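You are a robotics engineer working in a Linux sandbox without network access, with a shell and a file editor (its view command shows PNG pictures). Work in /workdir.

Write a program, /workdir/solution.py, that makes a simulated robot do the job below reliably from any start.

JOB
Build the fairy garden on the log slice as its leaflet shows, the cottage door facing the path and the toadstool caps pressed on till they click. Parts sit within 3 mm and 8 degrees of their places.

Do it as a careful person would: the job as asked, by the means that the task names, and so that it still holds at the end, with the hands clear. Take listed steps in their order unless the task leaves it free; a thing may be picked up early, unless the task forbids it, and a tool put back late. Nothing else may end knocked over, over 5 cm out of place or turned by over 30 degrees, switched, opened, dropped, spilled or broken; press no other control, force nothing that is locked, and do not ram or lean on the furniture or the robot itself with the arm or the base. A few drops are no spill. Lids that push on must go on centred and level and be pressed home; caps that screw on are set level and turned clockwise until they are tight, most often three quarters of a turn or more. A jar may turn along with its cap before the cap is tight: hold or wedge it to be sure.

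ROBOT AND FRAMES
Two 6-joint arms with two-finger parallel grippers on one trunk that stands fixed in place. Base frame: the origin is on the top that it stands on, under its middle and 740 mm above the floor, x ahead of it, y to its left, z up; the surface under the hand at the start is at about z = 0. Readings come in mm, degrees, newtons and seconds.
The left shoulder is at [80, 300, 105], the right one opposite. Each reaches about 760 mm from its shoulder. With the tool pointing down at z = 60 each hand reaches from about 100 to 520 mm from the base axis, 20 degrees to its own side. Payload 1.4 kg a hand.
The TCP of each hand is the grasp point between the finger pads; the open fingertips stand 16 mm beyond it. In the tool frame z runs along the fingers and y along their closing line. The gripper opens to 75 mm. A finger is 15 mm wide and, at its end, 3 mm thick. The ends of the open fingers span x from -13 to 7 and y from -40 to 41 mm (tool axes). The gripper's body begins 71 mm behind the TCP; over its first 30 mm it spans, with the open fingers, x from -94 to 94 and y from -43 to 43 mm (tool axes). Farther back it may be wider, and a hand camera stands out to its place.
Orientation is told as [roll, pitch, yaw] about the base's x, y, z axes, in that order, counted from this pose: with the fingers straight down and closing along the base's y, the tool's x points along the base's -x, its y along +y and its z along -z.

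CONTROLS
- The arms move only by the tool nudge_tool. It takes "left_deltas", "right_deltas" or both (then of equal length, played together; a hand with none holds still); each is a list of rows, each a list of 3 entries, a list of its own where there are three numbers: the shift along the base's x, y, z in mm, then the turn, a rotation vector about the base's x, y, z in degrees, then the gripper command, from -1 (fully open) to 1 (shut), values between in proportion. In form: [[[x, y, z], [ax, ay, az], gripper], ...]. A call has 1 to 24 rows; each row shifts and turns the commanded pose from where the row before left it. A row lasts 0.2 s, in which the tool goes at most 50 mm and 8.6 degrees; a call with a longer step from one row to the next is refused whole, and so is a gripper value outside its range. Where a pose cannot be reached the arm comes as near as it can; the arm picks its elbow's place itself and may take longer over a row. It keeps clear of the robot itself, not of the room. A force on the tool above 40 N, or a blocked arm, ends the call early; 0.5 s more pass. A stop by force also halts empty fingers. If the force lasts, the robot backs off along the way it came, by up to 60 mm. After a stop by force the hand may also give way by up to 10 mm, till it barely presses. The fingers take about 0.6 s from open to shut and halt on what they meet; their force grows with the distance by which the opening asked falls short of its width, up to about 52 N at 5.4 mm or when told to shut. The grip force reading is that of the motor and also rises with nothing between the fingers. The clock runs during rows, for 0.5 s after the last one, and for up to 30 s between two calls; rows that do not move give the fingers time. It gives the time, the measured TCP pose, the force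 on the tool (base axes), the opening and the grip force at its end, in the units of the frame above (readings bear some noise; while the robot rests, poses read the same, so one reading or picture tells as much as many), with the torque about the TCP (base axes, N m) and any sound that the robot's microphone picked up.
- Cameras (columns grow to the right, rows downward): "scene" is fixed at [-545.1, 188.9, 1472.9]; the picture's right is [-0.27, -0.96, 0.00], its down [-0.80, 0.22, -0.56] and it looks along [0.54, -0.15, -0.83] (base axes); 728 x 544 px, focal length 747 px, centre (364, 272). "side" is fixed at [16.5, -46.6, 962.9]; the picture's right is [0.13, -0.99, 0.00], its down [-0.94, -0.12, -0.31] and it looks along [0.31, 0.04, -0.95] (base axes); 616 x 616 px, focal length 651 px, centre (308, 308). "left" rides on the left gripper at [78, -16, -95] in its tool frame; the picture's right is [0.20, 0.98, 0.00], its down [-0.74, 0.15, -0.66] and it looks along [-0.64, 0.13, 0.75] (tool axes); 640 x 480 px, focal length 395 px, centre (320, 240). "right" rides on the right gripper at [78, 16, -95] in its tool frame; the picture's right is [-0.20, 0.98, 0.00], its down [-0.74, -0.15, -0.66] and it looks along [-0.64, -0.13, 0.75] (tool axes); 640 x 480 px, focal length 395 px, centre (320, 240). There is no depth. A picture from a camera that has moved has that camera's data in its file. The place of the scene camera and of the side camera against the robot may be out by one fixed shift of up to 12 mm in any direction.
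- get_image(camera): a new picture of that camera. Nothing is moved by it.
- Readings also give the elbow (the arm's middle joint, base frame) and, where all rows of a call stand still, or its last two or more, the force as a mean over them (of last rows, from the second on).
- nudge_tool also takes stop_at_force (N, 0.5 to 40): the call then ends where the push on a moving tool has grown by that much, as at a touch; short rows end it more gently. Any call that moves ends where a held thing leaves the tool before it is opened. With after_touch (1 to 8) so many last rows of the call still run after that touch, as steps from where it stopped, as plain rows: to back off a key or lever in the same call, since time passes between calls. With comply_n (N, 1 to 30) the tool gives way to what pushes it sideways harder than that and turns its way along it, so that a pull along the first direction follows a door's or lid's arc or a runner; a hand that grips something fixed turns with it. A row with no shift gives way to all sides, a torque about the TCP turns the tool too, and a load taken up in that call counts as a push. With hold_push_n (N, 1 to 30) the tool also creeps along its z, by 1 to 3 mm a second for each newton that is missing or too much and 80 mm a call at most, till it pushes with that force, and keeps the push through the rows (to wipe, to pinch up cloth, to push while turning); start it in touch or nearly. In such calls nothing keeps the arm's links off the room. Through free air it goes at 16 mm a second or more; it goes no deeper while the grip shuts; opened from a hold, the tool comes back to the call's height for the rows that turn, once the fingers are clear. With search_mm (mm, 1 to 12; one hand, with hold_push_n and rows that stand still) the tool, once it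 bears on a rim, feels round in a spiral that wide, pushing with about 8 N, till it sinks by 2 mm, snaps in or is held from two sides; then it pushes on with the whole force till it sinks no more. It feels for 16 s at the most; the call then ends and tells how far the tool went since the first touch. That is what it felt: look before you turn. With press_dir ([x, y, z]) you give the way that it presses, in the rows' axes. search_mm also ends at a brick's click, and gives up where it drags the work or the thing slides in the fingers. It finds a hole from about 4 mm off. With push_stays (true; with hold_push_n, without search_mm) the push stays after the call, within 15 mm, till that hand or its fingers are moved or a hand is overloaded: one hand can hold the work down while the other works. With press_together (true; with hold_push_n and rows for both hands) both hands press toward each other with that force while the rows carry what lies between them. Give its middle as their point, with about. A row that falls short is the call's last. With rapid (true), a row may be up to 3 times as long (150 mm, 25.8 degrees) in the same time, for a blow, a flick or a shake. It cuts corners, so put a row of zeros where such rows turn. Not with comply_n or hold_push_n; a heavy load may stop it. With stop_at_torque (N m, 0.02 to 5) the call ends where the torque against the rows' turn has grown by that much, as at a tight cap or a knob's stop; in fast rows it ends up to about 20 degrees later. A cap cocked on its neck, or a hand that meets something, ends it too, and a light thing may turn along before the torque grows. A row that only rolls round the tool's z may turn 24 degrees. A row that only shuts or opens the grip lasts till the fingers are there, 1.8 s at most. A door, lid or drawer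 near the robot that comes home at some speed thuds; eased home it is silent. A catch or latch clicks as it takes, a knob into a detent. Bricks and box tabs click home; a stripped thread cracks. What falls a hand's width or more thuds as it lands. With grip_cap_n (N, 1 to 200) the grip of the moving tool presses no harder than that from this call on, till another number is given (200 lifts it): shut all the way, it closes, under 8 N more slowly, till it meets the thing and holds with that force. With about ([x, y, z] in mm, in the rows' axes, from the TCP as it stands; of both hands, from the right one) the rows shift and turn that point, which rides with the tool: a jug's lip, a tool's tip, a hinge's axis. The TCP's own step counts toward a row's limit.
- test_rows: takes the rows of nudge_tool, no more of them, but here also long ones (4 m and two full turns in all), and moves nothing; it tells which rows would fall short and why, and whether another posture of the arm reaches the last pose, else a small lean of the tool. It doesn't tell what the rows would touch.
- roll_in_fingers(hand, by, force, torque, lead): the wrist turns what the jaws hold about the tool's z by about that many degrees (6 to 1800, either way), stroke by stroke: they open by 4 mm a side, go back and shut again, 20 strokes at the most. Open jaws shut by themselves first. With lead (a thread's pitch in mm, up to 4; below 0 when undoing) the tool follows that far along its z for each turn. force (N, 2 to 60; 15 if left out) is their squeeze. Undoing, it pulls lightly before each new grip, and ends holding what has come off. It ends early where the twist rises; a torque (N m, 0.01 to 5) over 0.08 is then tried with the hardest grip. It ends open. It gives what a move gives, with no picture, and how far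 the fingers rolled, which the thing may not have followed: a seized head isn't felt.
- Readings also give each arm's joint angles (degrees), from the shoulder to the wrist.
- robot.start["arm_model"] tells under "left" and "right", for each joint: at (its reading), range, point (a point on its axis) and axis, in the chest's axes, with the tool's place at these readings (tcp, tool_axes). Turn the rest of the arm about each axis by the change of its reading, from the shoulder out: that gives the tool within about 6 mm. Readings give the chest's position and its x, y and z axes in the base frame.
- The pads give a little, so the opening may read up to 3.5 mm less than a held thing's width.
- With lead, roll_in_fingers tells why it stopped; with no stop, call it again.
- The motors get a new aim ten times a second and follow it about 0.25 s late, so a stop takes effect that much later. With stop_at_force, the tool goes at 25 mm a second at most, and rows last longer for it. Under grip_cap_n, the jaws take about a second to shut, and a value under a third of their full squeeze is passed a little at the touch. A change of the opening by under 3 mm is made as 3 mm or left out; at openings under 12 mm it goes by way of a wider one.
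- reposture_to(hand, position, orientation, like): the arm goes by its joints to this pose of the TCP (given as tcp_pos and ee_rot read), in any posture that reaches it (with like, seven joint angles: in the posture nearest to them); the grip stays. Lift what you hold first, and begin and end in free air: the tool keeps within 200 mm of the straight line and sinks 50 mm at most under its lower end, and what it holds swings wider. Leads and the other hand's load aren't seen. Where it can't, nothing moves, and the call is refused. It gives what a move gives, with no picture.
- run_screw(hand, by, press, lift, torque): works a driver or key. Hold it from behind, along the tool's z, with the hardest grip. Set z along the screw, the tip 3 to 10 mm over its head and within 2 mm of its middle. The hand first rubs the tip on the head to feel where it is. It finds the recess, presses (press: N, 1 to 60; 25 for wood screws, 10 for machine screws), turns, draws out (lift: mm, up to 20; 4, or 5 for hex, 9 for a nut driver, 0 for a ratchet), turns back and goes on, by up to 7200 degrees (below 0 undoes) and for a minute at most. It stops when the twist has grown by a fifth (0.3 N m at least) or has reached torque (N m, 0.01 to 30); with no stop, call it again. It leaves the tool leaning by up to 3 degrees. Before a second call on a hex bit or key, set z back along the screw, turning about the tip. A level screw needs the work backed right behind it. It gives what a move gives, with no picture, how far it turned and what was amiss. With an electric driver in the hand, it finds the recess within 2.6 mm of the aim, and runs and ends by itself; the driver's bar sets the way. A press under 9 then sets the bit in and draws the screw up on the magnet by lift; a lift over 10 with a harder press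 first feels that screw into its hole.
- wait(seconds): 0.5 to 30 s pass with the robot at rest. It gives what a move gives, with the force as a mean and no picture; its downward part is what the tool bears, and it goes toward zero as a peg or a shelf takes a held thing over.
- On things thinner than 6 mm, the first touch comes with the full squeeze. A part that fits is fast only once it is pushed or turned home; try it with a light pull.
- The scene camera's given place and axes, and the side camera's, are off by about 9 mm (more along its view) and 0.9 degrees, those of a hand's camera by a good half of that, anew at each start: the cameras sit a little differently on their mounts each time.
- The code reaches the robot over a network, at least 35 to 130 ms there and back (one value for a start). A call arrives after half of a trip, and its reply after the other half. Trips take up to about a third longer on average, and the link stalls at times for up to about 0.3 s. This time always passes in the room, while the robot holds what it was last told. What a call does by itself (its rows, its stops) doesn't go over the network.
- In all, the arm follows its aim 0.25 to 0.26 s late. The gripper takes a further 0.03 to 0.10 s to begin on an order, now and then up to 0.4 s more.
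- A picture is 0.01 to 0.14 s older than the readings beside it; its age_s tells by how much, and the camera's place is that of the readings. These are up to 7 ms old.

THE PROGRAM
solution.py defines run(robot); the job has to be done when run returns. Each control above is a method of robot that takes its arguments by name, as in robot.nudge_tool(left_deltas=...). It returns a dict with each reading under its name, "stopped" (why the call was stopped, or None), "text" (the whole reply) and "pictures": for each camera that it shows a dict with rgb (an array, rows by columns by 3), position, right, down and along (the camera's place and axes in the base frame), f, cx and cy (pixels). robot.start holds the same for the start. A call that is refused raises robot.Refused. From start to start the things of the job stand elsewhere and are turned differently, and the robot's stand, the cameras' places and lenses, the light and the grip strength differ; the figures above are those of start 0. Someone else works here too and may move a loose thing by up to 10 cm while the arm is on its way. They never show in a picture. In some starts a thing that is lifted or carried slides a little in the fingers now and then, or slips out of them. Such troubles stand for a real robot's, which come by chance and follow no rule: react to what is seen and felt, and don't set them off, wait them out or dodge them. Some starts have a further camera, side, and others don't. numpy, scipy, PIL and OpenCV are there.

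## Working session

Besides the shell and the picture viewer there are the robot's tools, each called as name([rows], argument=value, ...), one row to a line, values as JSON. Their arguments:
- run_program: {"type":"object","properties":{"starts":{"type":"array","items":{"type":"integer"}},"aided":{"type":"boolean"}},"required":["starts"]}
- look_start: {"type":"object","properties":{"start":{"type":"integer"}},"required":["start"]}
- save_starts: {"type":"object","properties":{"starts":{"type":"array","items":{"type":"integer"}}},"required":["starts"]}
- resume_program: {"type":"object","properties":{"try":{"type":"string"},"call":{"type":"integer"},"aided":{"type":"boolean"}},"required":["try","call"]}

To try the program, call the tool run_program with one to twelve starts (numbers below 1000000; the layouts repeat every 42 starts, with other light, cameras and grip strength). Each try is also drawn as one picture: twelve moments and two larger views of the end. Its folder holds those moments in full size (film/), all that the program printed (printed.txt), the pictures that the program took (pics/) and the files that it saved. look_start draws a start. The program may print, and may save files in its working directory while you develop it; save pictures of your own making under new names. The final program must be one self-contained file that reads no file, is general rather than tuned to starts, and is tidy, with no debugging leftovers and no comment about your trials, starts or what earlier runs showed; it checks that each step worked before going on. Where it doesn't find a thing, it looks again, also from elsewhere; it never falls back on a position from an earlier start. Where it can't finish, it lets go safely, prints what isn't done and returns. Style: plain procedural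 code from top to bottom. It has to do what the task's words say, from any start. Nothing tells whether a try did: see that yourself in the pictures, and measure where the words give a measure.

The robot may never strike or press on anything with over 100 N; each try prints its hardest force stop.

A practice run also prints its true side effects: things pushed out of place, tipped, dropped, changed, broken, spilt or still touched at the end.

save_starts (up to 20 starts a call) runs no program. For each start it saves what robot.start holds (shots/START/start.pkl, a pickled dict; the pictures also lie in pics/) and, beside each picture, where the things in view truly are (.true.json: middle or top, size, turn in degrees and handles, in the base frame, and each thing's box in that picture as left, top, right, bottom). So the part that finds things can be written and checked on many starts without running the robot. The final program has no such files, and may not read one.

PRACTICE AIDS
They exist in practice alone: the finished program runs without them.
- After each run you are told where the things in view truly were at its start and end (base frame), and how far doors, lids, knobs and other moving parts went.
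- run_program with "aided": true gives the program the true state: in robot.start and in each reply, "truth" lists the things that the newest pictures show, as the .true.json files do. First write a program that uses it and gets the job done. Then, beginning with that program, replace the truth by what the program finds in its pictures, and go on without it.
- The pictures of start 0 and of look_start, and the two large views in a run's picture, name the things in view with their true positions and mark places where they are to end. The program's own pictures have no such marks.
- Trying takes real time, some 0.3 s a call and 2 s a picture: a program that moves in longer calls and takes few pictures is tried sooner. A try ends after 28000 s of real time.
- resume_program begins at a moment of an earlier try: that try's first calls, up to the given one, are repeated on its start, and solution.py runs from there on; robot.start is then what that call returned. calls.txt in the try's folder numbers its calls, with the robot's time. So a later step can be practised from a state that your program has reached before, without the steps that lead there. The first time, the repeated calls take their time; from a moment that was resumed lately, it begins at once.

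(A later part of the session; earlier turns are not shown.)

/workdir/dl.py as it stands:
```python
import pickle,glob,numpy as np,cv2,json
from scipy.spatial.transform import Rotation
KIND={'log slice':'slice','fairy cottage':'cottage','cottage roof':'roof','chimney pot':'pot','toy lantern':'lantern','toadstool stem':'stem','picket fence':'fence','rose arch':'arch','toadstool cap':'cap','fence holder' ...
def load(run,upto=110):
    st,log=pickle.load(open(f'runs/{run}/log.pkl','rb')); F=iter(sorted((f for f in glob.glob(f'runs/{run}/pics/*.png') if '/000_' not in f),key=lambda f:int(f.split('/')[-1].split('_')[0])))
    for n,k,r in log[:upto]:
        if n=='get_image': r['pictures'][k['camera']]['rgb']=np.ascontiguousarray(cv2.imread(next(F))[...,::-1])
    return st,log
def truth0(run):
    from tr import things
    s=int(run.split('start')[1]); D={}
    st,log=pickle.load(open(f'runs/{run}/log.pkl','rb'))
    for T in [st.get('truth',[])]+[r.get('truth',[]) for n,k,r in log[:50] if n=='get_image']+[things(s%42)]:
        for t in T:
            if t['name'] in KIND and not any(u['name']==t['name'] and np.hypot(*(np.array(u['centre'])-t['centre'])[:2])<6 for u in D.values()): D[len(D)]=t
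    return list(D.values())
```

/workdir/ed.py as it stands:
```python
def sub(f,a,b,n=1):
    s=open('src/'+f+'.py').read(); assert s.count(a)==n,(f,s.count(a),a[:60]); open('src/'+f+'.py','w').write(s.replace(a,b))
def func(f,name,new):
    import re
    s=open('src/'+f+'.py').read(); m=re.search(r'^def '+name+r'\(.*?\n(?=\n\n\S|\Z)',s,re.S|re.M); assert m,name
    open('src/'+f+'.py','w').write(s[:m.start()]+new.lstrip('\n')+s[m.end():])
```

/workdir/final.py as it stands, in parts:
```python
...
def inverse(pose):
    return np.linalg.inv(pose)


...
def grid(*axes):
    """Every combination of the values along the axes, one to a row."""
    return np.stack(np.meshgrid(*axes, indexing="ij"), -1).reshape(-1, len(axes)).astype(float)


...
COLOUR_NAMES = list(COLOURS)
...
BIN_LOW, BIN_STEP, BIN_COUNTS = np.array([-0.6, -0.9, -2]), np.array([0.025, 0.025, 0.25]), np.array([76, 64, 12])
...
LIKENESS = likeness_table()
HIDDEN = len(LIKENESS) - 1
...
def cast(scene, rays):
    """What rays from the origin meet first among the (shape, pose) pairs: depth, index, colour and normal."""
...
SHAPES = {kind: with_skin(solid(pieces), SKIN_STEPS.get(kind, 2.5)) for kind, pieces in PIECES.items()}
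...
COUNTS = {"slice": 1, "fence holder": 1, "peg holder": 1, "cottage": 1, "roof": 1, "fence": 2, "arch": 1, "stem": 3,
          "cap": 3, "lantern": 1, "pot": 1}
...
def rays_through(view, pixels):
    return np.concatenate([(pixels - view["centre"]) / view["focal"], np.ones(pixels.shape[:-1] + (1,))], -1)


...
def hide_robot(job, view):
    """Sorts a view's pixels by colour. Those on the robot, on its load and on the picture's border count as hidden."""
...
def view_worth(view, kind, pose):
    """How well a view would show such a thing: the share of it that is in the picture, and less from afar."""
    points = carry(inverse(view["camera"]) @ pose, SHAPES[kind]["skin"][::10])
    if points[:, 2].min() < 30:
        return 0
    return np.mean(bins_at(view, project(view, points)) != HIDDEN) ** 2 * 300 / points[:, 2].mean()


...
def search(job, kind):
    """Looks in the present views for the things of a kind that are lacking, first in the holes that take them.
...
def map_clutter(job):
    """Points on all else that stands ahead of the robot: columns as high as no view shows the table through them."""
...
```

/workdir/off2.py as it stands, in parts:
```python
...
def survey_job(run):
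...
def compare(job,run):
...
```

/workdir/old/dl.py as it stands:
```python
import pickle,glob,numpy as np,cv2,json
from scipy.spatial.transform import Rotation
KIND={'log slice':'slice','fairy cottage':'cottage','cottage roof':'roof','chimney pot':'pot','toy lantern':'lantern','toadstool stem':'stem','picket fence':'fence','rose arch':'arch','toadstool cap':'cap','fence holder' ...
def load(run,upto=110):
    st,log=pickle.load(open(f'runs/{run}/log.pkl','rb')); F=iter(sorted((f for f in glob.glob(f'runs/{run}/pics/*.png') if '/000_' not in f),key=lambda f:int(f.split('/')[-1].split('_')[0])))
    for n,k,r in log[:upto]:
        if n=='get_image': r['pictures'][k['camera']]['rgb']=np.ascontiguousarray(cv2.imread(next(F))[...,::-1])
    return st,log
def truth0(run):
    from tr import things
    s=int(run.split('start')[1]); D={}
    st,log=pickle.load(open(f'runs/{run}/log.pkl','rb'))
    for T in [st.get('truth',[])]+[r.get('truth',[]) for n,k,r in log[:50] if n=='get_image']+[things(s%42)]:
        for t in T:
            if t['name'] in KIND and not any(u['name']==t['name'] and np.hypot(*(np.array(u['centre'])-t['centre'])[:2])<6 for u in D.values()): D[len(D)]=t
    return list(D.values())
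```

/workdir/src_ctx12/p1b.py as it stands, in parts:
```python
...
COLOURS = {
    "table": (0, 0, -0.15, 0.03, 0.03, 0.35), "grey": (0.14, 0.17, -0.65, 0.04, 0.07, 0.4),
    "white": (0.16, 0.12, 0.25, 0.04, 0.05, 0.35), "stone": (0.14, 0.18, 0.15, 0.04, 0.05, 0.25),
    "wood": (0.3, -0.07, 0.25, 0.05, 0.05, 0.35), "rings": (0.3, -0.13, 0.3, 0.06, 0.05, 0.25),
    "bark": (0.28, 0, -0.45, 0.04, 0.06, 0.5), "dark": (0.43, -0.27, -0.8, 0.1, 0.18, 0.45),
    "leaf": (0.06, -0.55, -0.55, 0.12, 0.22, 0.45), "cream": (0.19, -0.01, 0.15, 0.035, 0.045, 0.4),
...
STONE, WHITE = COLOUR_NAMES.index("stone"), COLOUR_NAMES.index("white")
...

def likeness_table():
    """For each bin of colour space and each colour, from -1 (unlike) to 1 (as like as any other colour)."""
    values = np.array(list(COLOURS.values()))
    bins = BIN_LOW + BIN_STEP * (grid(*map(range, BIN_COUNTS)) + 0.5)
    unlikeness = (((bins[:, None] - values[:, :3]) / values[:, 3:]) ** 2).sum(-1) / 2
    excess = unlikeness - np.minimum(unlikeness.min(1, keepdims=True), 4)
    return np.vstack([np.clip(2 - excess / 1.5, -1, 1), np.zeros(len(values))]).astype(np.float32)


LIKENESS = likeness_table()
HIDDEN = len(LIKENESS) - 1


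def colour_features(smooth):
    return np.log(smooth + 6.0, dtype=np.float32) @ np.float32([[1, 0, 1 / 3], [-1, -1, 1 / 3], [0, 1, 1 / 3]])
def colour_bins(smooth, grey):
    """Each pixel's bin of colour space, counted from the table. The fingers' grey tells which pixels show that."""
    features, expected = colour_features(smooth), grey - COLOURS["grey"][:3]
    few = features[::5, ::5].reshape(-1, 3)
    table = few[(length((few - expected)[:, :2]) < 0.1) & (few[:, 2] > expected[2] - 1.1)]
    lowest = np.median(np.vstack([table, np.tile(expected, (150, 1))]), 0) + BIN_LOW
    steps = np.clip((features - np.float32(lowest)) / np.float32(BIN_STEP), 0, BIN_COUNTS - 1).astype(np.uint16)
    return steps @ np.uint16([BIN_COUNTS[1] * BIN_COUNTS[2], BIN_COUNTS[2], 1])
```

```bash
cd /workdir && cat > t48.py <<'EOF'
"""Caches full survey jobs of bright starts and prints the colours of clipped pixels: t48.py part"""
import off2; from off2 import *
off2.VERB=False
R='031_start210019 031_start210017 026_start700040 019_start20 018_start18 015_start12 015_start9 022_start420021 018_start41 022_start420003 026_start840005 021_start39 022_start420027 028_start840029 027_start840016 031_start630012 029_start840040 028_start840025'.split()
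os.makedirs('v/br',exist_ok=True)
for run in R[int(sys.argv[1])::2]:
    try: job=survey_job(run)
    except Exception as e: print(run,'ERR',e); continue
    job['robot']=None; pickle.dump(job,open(f'v/br/{run}.pkl','wb'))
    Q=[]; off2.say=lambda *a:Q.append(a)
    for k in [*COUNTS,'slice']: search(job,k)
    off2.say=lambda *a:None
    print(run,[x for x in compare(job,run) if 'dyaw -179' not in x and 'dyaw 179' not in x],[(a[1][:5],round(float(a[3]),2)) for a in Q if a[0]=='confirm'],flush=True)
    acc={}
    for v in job['views']:
        px=grid(np.arange(0,640,3),np.arange(0,400,3)); rays=rays_through(v,px)
        d,owner,col,_=cast([(SHAPES[t['kind']],inverse(v['camera'])@t['pose']) for t in job['things'] if view_worth(v,t['kind'],t['pose'])>0],rays)
        C=col.reshape(214,-1); ok=(cv2.erode(np.int16(C),np.ones((3,3)))==cv2.dilate(np.int16(C),np.ones((3,3)))).ravel()&(owner>=0)
        ix=px.astype(int); rgb=v['smooth'][ix[:,1],ix[:,0]]; b=v['bins'][ix[:,1],ix[:,0]]; ok&=b!=HIDDEN
        for c in np.unique(col[ok]):
            m=ok&(col==c); acc.setdefault(COLOUR_NAMES[c],[]).append(np.column_stack([rgb[m],b[m]]))
    pickle.dump(acc,open(f'v/br/{run}.acc','wb'))
EOF
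(python3 t48.py 0 > a.log 2>&1 &) ; python3 t48.py 1 > b.log 2>&1; sleep 20; cat a.log b.log
```

```text
031_start210019 ['gauge 7.2 0.17 err 0.5/1.2'] [('slice', 0.69), ('fence', 0.52), ('peg h', 0.54), ('cotta', 0.67), ('roof', 0.59), ('fence', 0.52), ('fence', 0.6), ('arch', 0.4), ('stem', 0.52), ('stem', 0.65), ('stem', 0.44), ('cap', 0.53), ('cap', 0.47), ('cap', 0.45), ('lante', 0.6), ('pot', 0.52)]
026_start700040 ['gauge 3.7 -0.19 err 0.8/1.8'] [('fence', 0.43), ('peg h', 0.72), ('cotta', 0.57), ('roof', 0.58), ('fence', 0.56), ('fence', 0.55), ('arch', 0.34), ('stem', 0.15), ('stem', 0.47), ('stem', 0.46), ('stem', 0.48), ('cap', 0.53), ('cap', 0.39), ('cap', 0.53), ('lante', 0.62), ('pot', 0.61), ('slice', 0.72)]
018_start18 ['gauge 1.1 0.12 err 0.8/1.5'] [('slice', 0.72), ('fence', 0.52), ('peg h', 0.7), ('cotta', 0.74), ('roof', 0.64), ('fence', 0.61), ('fence', 0.53), ('arch', 0.42), ('stem', 0.56), ('stem', 0.6), ('stem', 0.59), ('cap', 0.48), ('cap', 0.54), ('cap', 0.53), ('lante', 0.59), ('pot', 0.66)]
015_start9 ['gauge 10.8 0.95 err 0.5/1.0'] [('slice', 0.65), ('fence', 0.49), ('peg h', 0.64), ('cotta', 0.57), ('roof', 0.51), ('fence', 0.49), ('fence', 0.41), ('arch', 0.31), ('stem', 0.54), ('stem', 0.51), ('stem', 0.55), ('cap', 0.53), ('cap', 0.53), ('cap', 0.49), ('lante', 0.64), ('pot', 0.59)]
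018_start41 ['gauge 3.7 0.89 err 0.8/1.5', 'MISS toadstool stem [-65.0, -55.0, 24.0]'] [('slice', 0.71), ('fence', 0.5), ('peg h', 0.74), ('cotta', 0.55), ('roof', 0.55), ('fence', 0.45), ('fence', 0.47), ('arch', 0.31), ('stem', 0.53), ('stem', 0.39), ('stem', 0.5), ('stem', 0.0), ('stem', -0.0), ('stem', 0.14), ('stem', 0.07), ('cap', 0.5), ('cap', 0.49), ('cap', 0.52), ('lante', 0.67), ('pot', 0.62)]
026_start840005 ['gauge 7.3 -0.25 err 0.5/1.5'] [('slice', 0.72), ('fence', 0.55), ('peg h', 0.66), ('cotta', 0.64), ('roof', 0.62), ('fence', 0.57), ('fence', 0.48), ('arch', 0.4), ('stem', 0.56), ('stem', 0.58), ('stem', 0.57), ('cap', 0.54), ('cap', 0.47), ('cap', 0.49), ('lante', 0.7), ('pot', 0.62)]
022_start420027 ['gauge 2.5 -0.29 err 0.5/1.4', 'FALSE peg holder [269. 104.  10.]'] [('slice', 0.68), ('fence', 0.55), ('peg h', 0.71), ('cotta', 0.59), ('roof', 0.58), ('fence', 0.53), ('fence', 0.59), ('arch', 0.37), ('stem', 0.53), ('stem', 0.48), ('stem', 0.49), ('cap', 0.5), ('cap', 0.48), ('cap', 0.49), ('lante', 0.59), ('pot', 0.65)]
027_start840016 ['gauge 10.7 1.28 err 0.9/1.3'] [('slice', 0.72), ('fence', 0.54), ('peg h', 0.81), ('cotta', 0.75), ('roof', 0.63), ('fence', 0.62), ('fence', 0.61), ('arch', 0.39), ('stem', 0.55), ('stem', 0.56), ('stem', 0.56), ('cap', 0.54), ('cap', 0.54), ('cap', 0.22), ('cap', 0.5), ('lante', 0.69), ('pot', 0.64)]
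029_start840040 ['gauge 4.2 -0.31 err 0.6/1.4', 'FALSE peg holder [245. 103.  10.]'] [('slice', 0.67), ('fence', 0.47), ('peg h', 0.71), ('cotta', 0.69), ('roof', 0.57), ('fence', 0.52), ('fence', 0.6), ('arch', 0.37), ('stem', 0.48), ('stem', 0.49), ('stem', 0.02), ('stem', 0.07), ('stem', 0.47), ('cap', 0.53), ('cap', 0.46), ('cap', 0.49), ('lante', 0.6), ('pot', 0.5)]
031_start210017 ['gauge 8.7 0.09 err 0.7/2.9', 'MISS toy lantern [588.0, 457.0, 49.0]', 'MISS peg holder [528.0, 398.0, 10.0]'] [('slice', 0.56), ('fence', 0.47), ('peg h', 0.2), ('peg h', 0.17), ('peg h', 0.15), ('cotta', 0.51), ('roof', 0.56), ('fence', 0.48), ('fence', 0.48), ('arch', 0.33), ('stem', 0.42), ('stem', 0.34), ('stem', 0.42), ('cap', 0.45), ('cap', 0.43), ('cap', 0.4), ('pot', 0.32)]
019_start20 ['gauge 10.8 -0.23 err 0.6/1.1'] [('slice', 0.65), ('fence', 0.5), ('peg h', 0.45), ('cotta', 0.66), ('roof', 0.6), ('fence', 0.53), ('fence', 0.58), ('arch', 0.37), ('stem', 0.57), ('stem', 0.51), ('stem', 0.61), ('cap', 0.52), ('cap', 0.51), ('cap', 0.49), ('lante', 0.58), ('pot', 0.51)]
015_start12 ['gauge 15.1 -0.94 err 1.0/1.5'] [('slice', 0.63), ('fence', 0.45), ('peg h', 0.54), ('cotta', 0.65), ('roof', 0.55), ('fence', 0.45), ('fence', 0.4), ('arch', 0.3), ('stem', 0.46), ('stem', 0.46), ('stem', 0.46), ('cap', 0.51), ('cap', 0.46), ('cap', 0.48), ('lante', 0.54), ('pot', 0.51)]
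022_start420021 ['gauge 1.9 0.13 err 0.5/0.9', 'FALSE fence holder [360.   8.  10.]', 'FALSE peg holder [235. 495.  10.]'] [('slice', 0.74), ('fence', 0.55), ('peg h', 0.73), ('cotta', 0.7), ('roof', 0.61), ('fence', 0.52), ('fence', 0.54), ('arch', 0.39), ('stem', 0.53), ('stem', 0.5), ('stem', 0.27), ('stem', 0.48), ('cap', 0.53), ('cap', 0.51), ('cap', 0.56), ('lante', 0.63), ('pot', 0.54)]
022_start420003 ['gauge 5.7 0.57 err 0.6/1.0', 'FALSE fence holder [ 349. -536.   10.]', 'FALSE peg holder [127. -32.  10.]'] [('slice', 0.66), ('fence', 0.54), ('peg h', 0.57), ('cotta', 0.58), ('roof', 0.57), ('fence', 0.5), ('fence', 0.46), ('arch', 0.41), ('stem', 0.6), ('stem', 0.62), ('stem', 0.56), ('cap', 0.51), ('cap', 0.52), ('cap', 0.52), ('lante', 0.61), ('pot', 0.52)]
021_start39 ['gauge 8.7 0.39 err 0.7/1.5'] [('slice', 0.67), ('fence', 0.53), ('peg h', 0.67), ('cotta', 0.53), ('roof', 0.59), ('fence', 0.48), ('fence', 0.52), ('arch', 0.32), ('stem', 0.5), ('stem', 0.48), ('stem', 0.48), ('cap', 0.57), ('cap', 0.51), ('cap', 0.52), ('lante', 0.63), ('pot', 0.54)]
028_start840029 ['gauge 6.2 -0.32 err 0.5/1.3', 'FALSE peg holder [238. 111.  10.]'] [('slice', 0.63), ('fence', 0.48), ('peg h', 0.51), ('cotta', 0.22), ('cotta', 0.61), ('roof', 0.52), ('fence', 0.56), ('fence', 0.49), ('arch', 0.43), ('stem', 0.58), ('stem', 0.55), ('stem', 0.56), ('cap', 0.55), ('cap', 0.53), ('cap', 0.47), ('lante', 0.59), ('pot', 0.61)]
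031_start630012 ['gauge 12.5 -0.24 err 0.9/1.3'] [('slice', 0.69), ('fence', 0.5), ('peg h', 0.61), ('cotta', 0.72), ('roof', 0.59), ('fence', 0.53), ('fence', 0.44), ('arch', 0.31), ('stem', 0.49), ('stem', 0.53), ('stem', 0.47), ('cap', 0.52), ('cap', 0.54), ('cap', 0.55), ('lante', 0.61), ('pot', 0.55)]
028_start840025 ['gauge 6.8 0.71 err 0.6/1.1', 'FALSE peg holder [263. 100.  10.]'] [('slice', 0.7), ('fence', 0.52), ('peg h', 0.56), ('cotta', 0.68), ('roof', 0.6), ('fence', 0.49), ('fence', 0.51), ('arch', 0.44), ('stem', 0.55), ('stem', 0.51), ('stem', 0.36), ('stem', 0.02), ('stem', 0.53), ('cap', 0.52), ('cap', 0.57), ('cap', 0.51), ('lante', 0.61), ('pot', 0.62)]
```

```bash
cd /workdir && cat > t49.py <<'EOF'
from off2 import *
A={}
for f in sorted(glob.glob('v/br/*.acc')):
    for c,L in pickle.load(open(f,'rb')).items(): A.setdefault(c,[]).append((os.path.basename(f)[:-4],np.vstack(L)))
for c in A:
    D=np.vstack([d for _,d in A[c]]); top=D[:,:3].max(1); 
    print(c,len(D))
    for name,m in (('<235',top<235),('235-245',(top>=235)&(top<245)),('245-250',(top>=245)&(top<250)),('>=250 G<245',(top>=250)&(D[:,1]<245)),('G>=245,B<240',(top>=250)&(D[:,1]>=245)&(D[:,2]<240)),('all',(top>=250)&(D[:,1]>=245)&(D[:,2]>=240))):
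        if m.sum()>60:
            b=D[m,3].astype(int); F=BIN_LOW+BIN_STEP*(np.column_stack(np.unravel_index(b,BIN_COUNTS))+.5)
            print('   %-14s %6d like %.2f'%(name,m.sum(),LIKENESS[b,COLOUR_NAMES.index(c)].mean()),*[np.percentile(F[:,i],[5,50,95]) for i in range(3)])
EOF
python3 t49.py
```

```text
wood 150236
   <235           106187 like 0.93 [0.26 0.29 0.34] [-0.14 -0.06 -0.01] [-0.38  0.38  0.62]
   235-245         12143 like 0.78 [0.14 0.29 0.31] [-0.09 -0.04  0.01] [0.38 0.38 0.62]
   245-250          5437 like 0.88 [0.19 0.26 0.31] [-0.06 -0.04 -0.01] [0.38 0.38 0.62]
   >=250 G<245     17126 like 0.68 [0.14 0.24 0.29] [-0.09 -0.04 -0.01] [0.38 0.38 0.62]
   G>=245,B<240     9043 like -0.76 [0.06 0.14 0.19] [-0.06  0.01  0.11] [0.38 0.38 0.38]
   all               300 like -1.00 [0.11 0.14 0.14] [0.11 0.14 0.19] [0.12 0.38 0.38]
orange 386
   <235              383 like 1.00 [0.71 0.74 0.81] [-0.31 -0.24 -0.19] [-0.88 -0.62 -0.12]
red 12658
   <235             9887 like 1.00 [0.49 1.09 1.29] [-0.04  0.09  0.16] [-0.62 -0.12  0.38]
   235-245          1171 like 0.97 [0.29 0.76 1.19] [0.06 0.14 0.19] [-0.38  0.12  0.62]
   245-250           688 like 0.92 [0.24 0.64 1.14] [0.06 0.14 0.19] [-0.38  0.12  0.62]
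   >=250 G<245       873 like 0.65 [0.19 0.36 1.12] [0.06 0.16 0.21] [-0.12  0.38  0.62]
black 1255
   <235             1255 like 0.96 [0.09 0.14 0.24] [0.06 0.21 0.24] [-0.88 -0.62 -0.38]
white 12752
   <235            11611 like 0.95 [0.14 0.16 0.21] [0.06 0.09 0.14] [-0.38  0.12  0.62]
   235-245           294 like 1.00 [0.11 0.14 0.16] [0.09 0.14 0.19] [0.12 0.38 0.62]
   245-250           125 like 1.00 [0.09 0.14 0.16] [0.11 0.14 0.19] [0.12 0.38 0.62]
   G>=245,B<240       87 like 0.93 [0.05 0.11 0.16] [0.14 0.16 0.21] [0.38 0.62 0.62]
   all               595 like 0.97 [0.11 0.14 0.16] [0.14 0.16 0.21] [0.12 0.38 0.62]
stone 2318
   <235             2264 like 1.00 [0.11 0.14 0.14] [0.19 0.19 0.21] [0.12 0.12 0.38]
rings 284369
   <235           193641 like 0.97 [0.29 0.31 0.36] [-0.19 -0.11 -0.09] [0.12 0.38 0.38]
   235-245         25786 like 0.95 [0.24 0.29 0.31] [-0.14 -0.11 -0.06] [0.12 0.38 0.62]
   245-250         14002 like 0.96 [0.16 0.29 0.31] [-0.14 -0.11 -0.06] [0.12 0.38 0.38]
   >=250 G<245     34251 like 0.95 [0.16 0.24 0.29] [-0.11 -0.09 -0.06] [0.38 0.38 0.62]
   G>=245,B<240    15862 like -0.36 [0.09 0.14 0.19] [-0.11 -0.04  0.09] [0.12 0.38 0.38]
   all               827 like -1.00 [0.11 0.14 0.14] [0.11 0.14 0.16] [0.12 0.12 0.38]
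bark 39310
   <235            39043 like 0.97 [0.24 0.26 0.31] [-0.06  0.01  0.06] [-1.12 -0.62  0.12]
   235-245           120 like 0.33 [0.16 0.26 0.31] [-0.11 -0.06  0.01] [0.12 0.38 0.39]
   >=250 G<245        73 like 0.31 [0.19 0.26 0.29] [-0.09 -0.09 -0.06] [0.38 0.62 0.62]
leaf 10774
   <235            10758 like 0.97 [-0.06 -0.01  0.21] [-0.89 -0.61 -0.31] [-1.12 -0.62 -0.38]
green 2779
   <235             2779 like 0.77 [-0.39 -0.29  0.29] [-0.31 -0.21  0.11] [-0.88 -0.38 -0.12]
cream 8488
   <235             7687 like 0.95 [0.16 0.19 0.21] [-0.04 -0.01  0.04] [-0.12  0.12  0.62]
   235-245           279 like 0.65 [0.09 0.16 0.19] [0.01 0.04 0.16] [0.38 0.62 0.62]
   245-250           147 like 0.65 [0.14 0.16 0.19] [0.04 0.06 0.11] [0.38 0.38 0.62]
   >=250 G<245       107 like 0.62 [0.11 0.14 0.19] [0.04 0.06 0.09] [0.38 0.62 0.62]
   G>=245,B<240      207 like 0.28 [-0.01  0.14  0.16] [0.04 0.06 0.11] [0.38 0.38 0.62]
   all                61 like -0.98 [0.14 0.14 0.14] [0.11 0.16 0.16] [0.38 0.38 0.62]
brown 33415
   <235            33315 like 0.98 [0.44 0.49 0.51] [-0.06 -0.01  0.01] [-0.62 -0.38 -0.12]
dark 107
   <235              107 like 0.99 [0.3  0.34 0.4 ] [-0.19 -0.11  0.04] [-1.12 -0.62 -0.38]
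shade 8769
   <235             8769 like 0.99 [0.21 0.24 0.26] [-0.11 -0.04  0.01] [-0.88 -0.38 -0.12]
blue 77
   <235               77 like 1.00 [-0.39 -0.29 -0.12] [0.48 0.61 0.66] [-1.12 -0.62 -0.38]
yellow 7
```

```bash
cd /workdir && cp -r src src_ctx13 && cat > e12.py <<'EOF'
from ed import *
func('p1b','likeness_table','''def likeness_table():
    """For each bin of colour space and each colour, from -1 (unlike) to 1 (as like as any other colour).

    The brightest bins are for overexposed pixels, in which a pale colour may have faded as far as to white."""
    means, spreads = np.hsplit(np.array(list(COLOURS.values())), 2)
    steps = grid(*map(range, BIN_COUNTS))[:, None]
    overexposed = steps[..., 2:] == BIN_COUNTS[2] - 1
    bins = np.where(overexposed & (Z > 0), 0.35, BIN_LOW + BIN_STEP * (steps + 0.5))
    faded = np.where(overexposed & (means[:, 2:] > 0.1), means[WHITE], means)
    offsets = bins - np.clip(bins, np.minimum(means, faded), np.maximum(means, faded))
    unlikeness = ((offsets / spreads) ** 2).sum(-1) / 2
    excess = unlikeness - np.minimum(unlikeness.min(1, keepdims=True), 4)
    return np.vstack([np.clip(2 - excess / 1.5, -1, 1), np.zeros(len(means))]).astype(np.float32)
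''')
sub('p1b','''    return steps @ np.uint16(''','''    steps[smooth.max(2) > 230, 2] = BIN_COUNTS[2] - 1
    return steps @ np.uint16(''')
EOF
cat ed.py; python3 e12.py; sed -n 18,52p src/p1b.py
cat > t50.py <<'EOF'
"""Search on the cached bright jobs with present colours: t50.py part"""
import off2; from off2 import *
off2.VERB=False
for f in sorted(glob.glob('v/br/*.pkl'))[int(sys.argv[1])::2]:
    run=os.path.basename(f)[:-4]; job=pickle.load(open(f,'rb'))
    for v in job['views']: hide_robot(job,v)
    Q=[]; off2.say=lambda *a:Q.append(a)
    for k in [*COUNTS,'slice']: search(job,k)
    off2.say=lambda *a:None
    map_clutter(job)
    print(run,len(job['clutter']),[x for x in compare(job,run) if 'dyaw -179' not in x and 'dyaw 179' not in x],[(a[1][:5],round(float(a[3]),2)) for a in Q if a[0]=='confirm'],flush=True)
EOF
cat a.log b.log | sort > v/before.log
(python3 t50.py 0 > a.log 2>&1 &) ; python3 t50.py 1 > b.log 2>&1; sleep 15; cat a.log b.log | sort | sed "s/[(),']//g"
```

```text
def sub(f,a,b,n=1):
    s=open('src/'+f+'.py').read(); assert s.count(a)==n,(f,s.count(a),a[:60]); open('src/'+f+'.py','w').write(s.replace(a,b))
def func(f,name,new):
    import re
    s=open('src/'+f+'.py').read(); m=re.search(r'^def '+name+r'\(.*?\n(?=\n\n\S|\Z)',s,re.S|re.M); assert m,name
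    open('src/'+f+'.py','w').write(s[:m.start()]+new.lstrip('\n')+s[m.end():])
STONE, WHITE = COLOUR_NAMES.index("stone"), COLOUR_NAMES.index("white")
RAGGED = ("bark", "rings", "leaf")
BIN_LOW, BIN_STEP, BIN_COUNTS = np.array([-0.6, -0.9, -2]), np.array([0.025, 0.025, 0.25]), np.array([76, 64, 12])


def likeness_table():
    """For each bin of colour space and each colour, from -1 (unlike) to 1 (as like as any other colour).

    The brightest bins are for overexposed pixels, in which a pale colour may have faded as far as to white."""
    means, spreads = np.hsplit(np.array(list(COLOURS.values())), 2)
    steps = grid(*map(range, BIN_COUNTS))[:, None]
    overexposed = steps[..., 2:] == BIN_COUNTS[2] - 1
    bins = np.where(overexposed & (Z > 0), 0.35, BIN_LOW + BIN_STEP * (steps + 0.5))
    faded = np.where(overexposed & (means[:, 2:] > 0.1), means[WHITE], means)
    offsets = bins - np.clip(bins, np.minimum(means, faded), np.maximum(means, faded))
    unlikeness = ((offsets / spreads) ** 2).sum(-1) / 2
    excess = unlikeness - np.minimum(unlikeness.min(1, keepdims=True), 4)
    return np.vstack([np.clip(2 - excess / 1.5, -1, 1), np.zeros(len(means))]).astype(np.float32)


LIKENESS = likeness_table()
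HIDDEN = len(LIKENESS) - 1


def colour_features(smooth):
    return np.log(smooth + 6.0, dtype=np.float32) @ np.float32([[1, 0, 1 / 3], [-1, -1, 1 / 3], [0, 1, 1 / 3]])


def colour_bins(smooth, grey):
    """Each pixel's bin of colour space, counted from the table. The fingers' grey tells which pixels show that."""
    features, expected = colour_features(smooth), grey - COLOURS["grey"][:3]
    few = features[::5, ::5].reshape(-1, 3)
    table = few[(length((few - expected)[:, :2]) < 0.1) & (few[:, 2] > expected[2] - 1.1)]
    lowest = np.median(np.vstack([table, np.tile(expected, (150, 1))]), 0) + BIN_LOW
    steps = np.clip((features - np.float32(lowest)) / np.float32(BIN_STEP), 0, BIN_COUNTS - 1).astype(np.uint16)
015_start12 19105 [gauge 15.2 -0.97 err 1.0/1.6] [slice 0.66 fence 0.47 peg h 0.63 cotta 0.65 roof 0.56 fence 0.45 fence 0.4 arch 0.3 stem 0.45 stem 0.45 stem 0.1 stem 0.45 cap 0.5 cap 0.44 cap 0.47 lante 0.53 pot 0.5]
015_start9 19386 [gauge 11.0 0.93 err 0.5/1.0] [slice 0.69 fence 0.54 peg h 0.72 cotta 0.61 roof 0.5 fence 0.49 fence 0.41 arch 0.31 stem 0.54 stem 0.51 stem 0.55 cap 0.51 cap 0.5 cap 0.46 lante 0.64 pot 0.59]
018_start18 19063 [gauge 1.0 0.11 err 0.8/1.5] [slice 0.72 fence 0.54 peg h 0.71 cotta 0.75 roof 0.63 fence 0.62 fence 0.53 arch 0.42 stem 0.56 stem 0.6 stem 0.58 cap 0.46 cap 0.52 cap 0.52 lante 0.6 pot 0.66]
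018_start41 18726 [gauge 3.8 0.91 err 0.8/1.5 MISS toadstool stem [-65.0 -55.0 24.0]] [slice 0.71 fence 0.5 peg h 0.74 cotta 0.6 roof 0.55 fence 0.46 fence 0.47 arch 0.31 stem 0.53 stem 0.37 stem 0.01 stem 0.5 stem 0.0 stem 0.01 stem 0.13 stem 0.07 cap 0.49 cap 0.51 cap 0.48 lante 0.67 pot 0.62]
019_start20 16595 [gauge 11.3 -0.28 err 0.6/1.1] [slice 0.69 fence 0.53 peg h 0.72 cotta 0.69 roof 0.61 fence 0.53 fence 0.59 arch 0.37 stem 0.56 stem 0.6 stem 0.51 cap 0.49 cap 0.5 cap 0.47 lante 0.58 pot 0.51]
021_start39 19178 [gauge 9.2 0.33 err 0.7/1.5] [slice 0.71 fence 0.54 peg h 0.67 cotta 0.63 roof 0.59 fence 0.53 fence 0.48 arch 0.31 stem 0.46 stem 0.49 stem 0.48 cap 0.53 cap 0.49 cap 0.51 lante 0.63 pot 0.54]
022_start420003 13769 [gauge 5.9 0.44 err 0.7/1.7 FALSE fence holder [ 351. -534.   10.] FALSE peg holder [128. -31.  10.]] [slice 0.69 fence 0.59 peg h 0.72 cotta 0.59 roof 0.57 fence 0.5 fence 0.47 arch 0.41 stem 0.6 stem 0.62 stem 0.56 cap 0.49 cap 0.49 cap 0.49 lante 0.61 pot 0.52]
022_start420021 24752 [gauge 1.7 0.16 err 0.5/1.1 FALSE fence holder [360.   7.  10.] FALSE peg holder [236. 494.  10.]] [slice 0.73 fence 0.59 peg h 0.77 cotta 0.7 roof 0.61 fence 0.5 fence 0.55 arch 0.39 stem 0.54 stem 0.5 stem 0.48 cap 0.51 cap 0.51 cap 0.54 lante 0.63 pot 0.53]
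022_start420027 18319 [gauge 2.8 -0.31 err 0.5/1.4 FALSE peg holder [269. 104.  10.]] [slice 0.68 fence 0.57 peg h 0.72 cotta 0.59 roof 0.58 fence 0.53 fence 0.6 arch 0.37 stem 0.53 stem 0.48 stem 0.48 cap 0.48 cap 0.48 cap 0.49 lante 0.59 pot 0.65]
026_start700040 19099 [gauge 8.6 0.34 err 0.8/1.7] [slice 0.65 fence 0.6 peg h 0.75 cotta 0.6 roof 0.56 fence 0.56 fence 0.55 arch 0.34 stem 0.17 stem 0.47 stem 0.46 stem 0.48 cap 0.44 cap 0.49 cap 0.51 lante 0.61 pot 0.62]
026_start840005 19143 [gauge 7.8 -0.24 err 0.5/1.4] [slice 0.72 fence 0.57 peg h 0.66 cotta 0.66 roof 0.62 fence 0.57 fence 0.48 arch 0.39 stem 0.56 stem 0.58 stem 0.57 cap 0.53 cap 0.45 cap 0.48 lante 0.7 pot 0.62]
027_start840016 18857 [gauge 10.8 1.29 err 0.9/1.3] [slice 0.72 fence 0.56 peg h 0.81 cotta 0.76 roof 0.63 fence 0.62 fence 0.61 arch 0.39 stem 0.56 stem 0.56 stem 0.57 cap 0.53 cap 0.52 cap 0.23 cap 0.49 lante 0.69 pot 0.64]
028_start840025 17549 [gauge 6.7 0.68 err 0.5/1.0 FALSE peg holder [263. 101.  10.]] [slice 0.71 fence 0.54 peg h 0.72 cotta 0.69 roof 0.6 fence 0.49 fence 0.51 arch 0.44 stem 0.55 stem 0.52 stem 0.07 stem 0.52 cap 0.56 cap 0.49 cap 0.49 lante 0.61 pot 0.62]
028_start840029 17618 [gauge 5.8 -0.31 err 0.4/1.1 FALSE peg holder [239. 111.  10.]] [slice 0.67 fence 0.52 peg h 0.69 cotta 0.67 roof 0.51 fence 0.56 fence 0.5 arch 0.44 stem 0.57 stem 0.55 stem 0.55 cap 0.53 cap 0.5 cap 0.44 lante 0.6 pot 0.49]
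029_start840040 16547 [gauge 4.1 -0.31 err 0.6/1.5 FALSE peg holder [245. 103.  10.]] [slice 0.67 fence 0.49 peg h 0.79 cotta 0.69 roof 0.57 fence 0.51 fence 0.6 arch 0.37 stem 0.48 stem 0.48 stem 0.1 stem 0.07 stem 0.46 cap 0.43 cap 0.51 cap 0.47 lante 0.59 pot 0.5]
031_start210017 15598 [gauge 9.1 0.21 err 0.9/2.7] [slice 0.62 fence 0.61 peg h 0.69 cotta 0.59 roof 0.56 fence 0.49 fence 0.45 arch 0.33 stem 0.42 stem 0.34 stem 0.42 cap 0.24 cap 0.41 cap 0.38 cap 0.37 lante 0.6 pot 0.33]
031_start210019 18645 [gauge 6.8 0.15 err 0.4/1.2] [slice 0.69 fence 0.53 peg h 0.71 cotta 0.65 roof 0.59 fence 0.52 fence 0.61 arch 0.39 stem 0.66 stem 0.53 stem 0.44 cap 0.5 cap 0.44 cap 0.42 lante 0.6 pot 0.52]
031_start630012 18846 [gauge 12.4 -0.34 err 0.8/1.3] [slice 0.72 fence 0.54 peg h 0.69 cotta 0.73 roof 0.59 fence 0.54 fence 0.44 arch 0.31 stem 0.5 stem 0.48 stem 0.52 cap 0.5 cap 0.52 cap 0.53 lante 0.61 pot 0.54]
```

```bash
cd /workdir && python3 -c "
from ed import *
sub('p1b','steps[smooth.max(2) > 230, 2]','steps[smooth[..., 1] > 220, 2]')" 
(python3 t50.py 0 > a.log 2>&1 &) ; python3 t50.py 1 > b.log 2>&1; sleep 15; cat a.log b.log | sort | sed "s/[(),']//g; s/\[gauge[^]]*\]//" 
```

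```text
015_start12 19113  [slice 0.66 fence 0.47 peg h 0.63 cotta 0.65 roof 0.55 fence 0.45 fence 0.4 arch 0.3 stem 0.45 stem 0.46 stem 0.46 cap 0.52 cap 0.46 cap 0.48 lante 0.54 pot 0.5]
015_start9 19382  [slice 0.69 fence 0.54 peg h 0.72 cotta 0.61 roof 0.51 fence 0.49 fence 0.41 arch 0.32 stem 0.55 stem 0.51 stem 0.55 cap 0.53 cap 0.53 cap 0.47 lante 0.64 pot 0.6]
018_start18 19047  [slice 0.71 fence 0.54 peg h 0.7 cotta 0.76 roof 0.64 fence 0.61 fence 0.53 arch 0.42 stem 0.6 stem 0.56 stem 0.58 cap 0.48 cap 0.52 cap 0.54 lante 0.6 pot 0.66]
018_start41 18756 ] [slice 0.71 fence 0.51 peg h 0.74 cotta 0.6 roof 0.55 fence 0.45 fence 0.47 arch 0.31 stem 0.53 stem 0.37 stem 0.5 stem 0.01 stem 0.0 stem 0.13 stem 0.07 stem 0.06 cap 0.5 cap 0.49 cap 0.52 lante 0.68 pot 0.62]
019_start20 16612  [slice 0.69 fence 0.53 peg h 0.72 cotta 0.72 roof 0.61 fence 0.52 fence 0.58 arch 0.38 stem 0.55 stem 0.61 stem 0.51 cap 0.53 cap 0.5 cap 0.5 lante 0.58 pot 0.51]
021_start39 19197  [slice 0.71 fence 0.54 peg h 0.67 cotta 0.62 roof 0.59 fence 0.5 fence 0.49 arch 0.31 stem 0.46 stem 0.5 stem 0.48 cap 0.57 cap 0.5 cap 0.52 lante 0.62 pot 0.54]
022_start420003 13629  FALSE peg holder [127. -32.  10.]] [slice 0.69 fence 0.59 peg h 0.72 cotta 0.59 roof 0.57 fence 0.5 fence 0.46 arch 0.41 stem 0.57 stem 0.62 stem 0.56 cap 0.5 cap 0.52 cap 0.52 lante 0.61 pot 0.52]
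022_start420021 24450  FALSE peg holder [236. 494.  10.]] [slice 0.73 fence 0.59 peg h 0.77 cotta 0.7 roof 0.61 fence 0.51 fence 0.54 arch 0.39 stem 0.55 stem 0.5 stem 0.37 stem 0.48 cap 0.55 cap 0.53 cap 0.51 lante 0.63 pot 0.56]
022_start420027 18316 ] [slice 0.68 fence 0.56 peg h 0.72 cotta 0.6 roof 0.58 fence 0.53 fence 0.6 arch 0.36 stem 0.53 stem 0.48 stem 0.48 cap 0.49 cap 0.5 cap 0.49 lante 0.59 pot 0.65]
026_start700040 19046  [slice 0.65 fence 0.59 peg h 0.76 cotta 0.59 roof 0.58 fence 0.56 fence 0.55 arch 0.34 stem 0.24 stem 0.47 stem 0.46 stem 0.48 cap 0.47 cap 0.52 cap 0.53 lante 0.61 pot 0.61]
026_start840005 19078  [slice 0.72 fence 0.57 peg h 0.66 cotta 0.66 roof 0.62 fence 0.57 fence 0.48 arch 0.4 stem 0.56 stem 0.58 stem 0.57 cap 0.54 cap 0.46 cap 0.48 lante 0.7 pot 0.62]
027_start840016 18828  [slice 0.72 fence 0.56 peg h 0.81 cotta 0.77 roof 0.63 fence 0.62 fence 0.61 arch 0.39 stem 0.56 stem 0.56 stem 0.56 cap 0.56 cap 0.53 cap 0.21 cap 0.5 lante 0.7 pot 0.64]
028_start840025 17468 ] [slice 0.71 fence 0.54 peg h 0.72 cotta 0.69 roof 0.6 fence 0.49 fence 0.52 arch 0.44 stem 0.55 stem 0.52 stem 0.3 stem 0.53 cap 0.52 cap 0.58 cap 0.5 lante 0.61 pot 0.62]
028_start840029 17696 ] [slice 0.67 fence 0.51 peg h 0.69 cotta 0.72 roof 0.58 fence 0.56 fence 0.49 arch 0.45 stem 0.57 stem 0.55 stem 0.55 cap 0.56 cap 0.53 cap 0.47 lante 0.6 pot 0.6]
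029_start840040 16550 ] [slice 0.67 fence 0.48 peg h 0.77 cotta 0.69 roof 0.57 fence 0.51 fence 0.6 arch 0.37 stem 0.48 stem 0.48 stem 0.07 stem 0.1 stem 0.47 cap 0.46 cap 0.54 cap 0.5 lante 0.59 pot 0.49]
031_start210017 15617  [slice 0.62 fence 0.62 peg h 0.69 cotta 0.59 roof 0.56 fence 0.49 fence 0.46 arch 0.33 stem 0.42 stem 0.35 stem 0.42 cap 0.25 cap 0.43 cap 0.41 cap 0.41 lante 0.61 pot 0.32]
031_start210019 18674  [slice 0.69 fence 0.53 peg h 0.71 cotta 0.65 roof 0.59 fence 0.52 fence 0.6 arch 0.39 stem 0.65 stem 0.52 stem 0.44 cap 0.52 cap 0.46 cap 0.43 lante 0.6 pot 0.52]
031_start630012 18847  [slice 0.72 fence 0.53 peg h 0.66 cotta 0.73 roof 0.59 fence 0.53 fence 0.44 arch 0.31 stem 0.49 stem 0.48 stem 0.52 cap 0.54 cap 0.51 cap 0.55 lante 0.62 pot 0.54]
```

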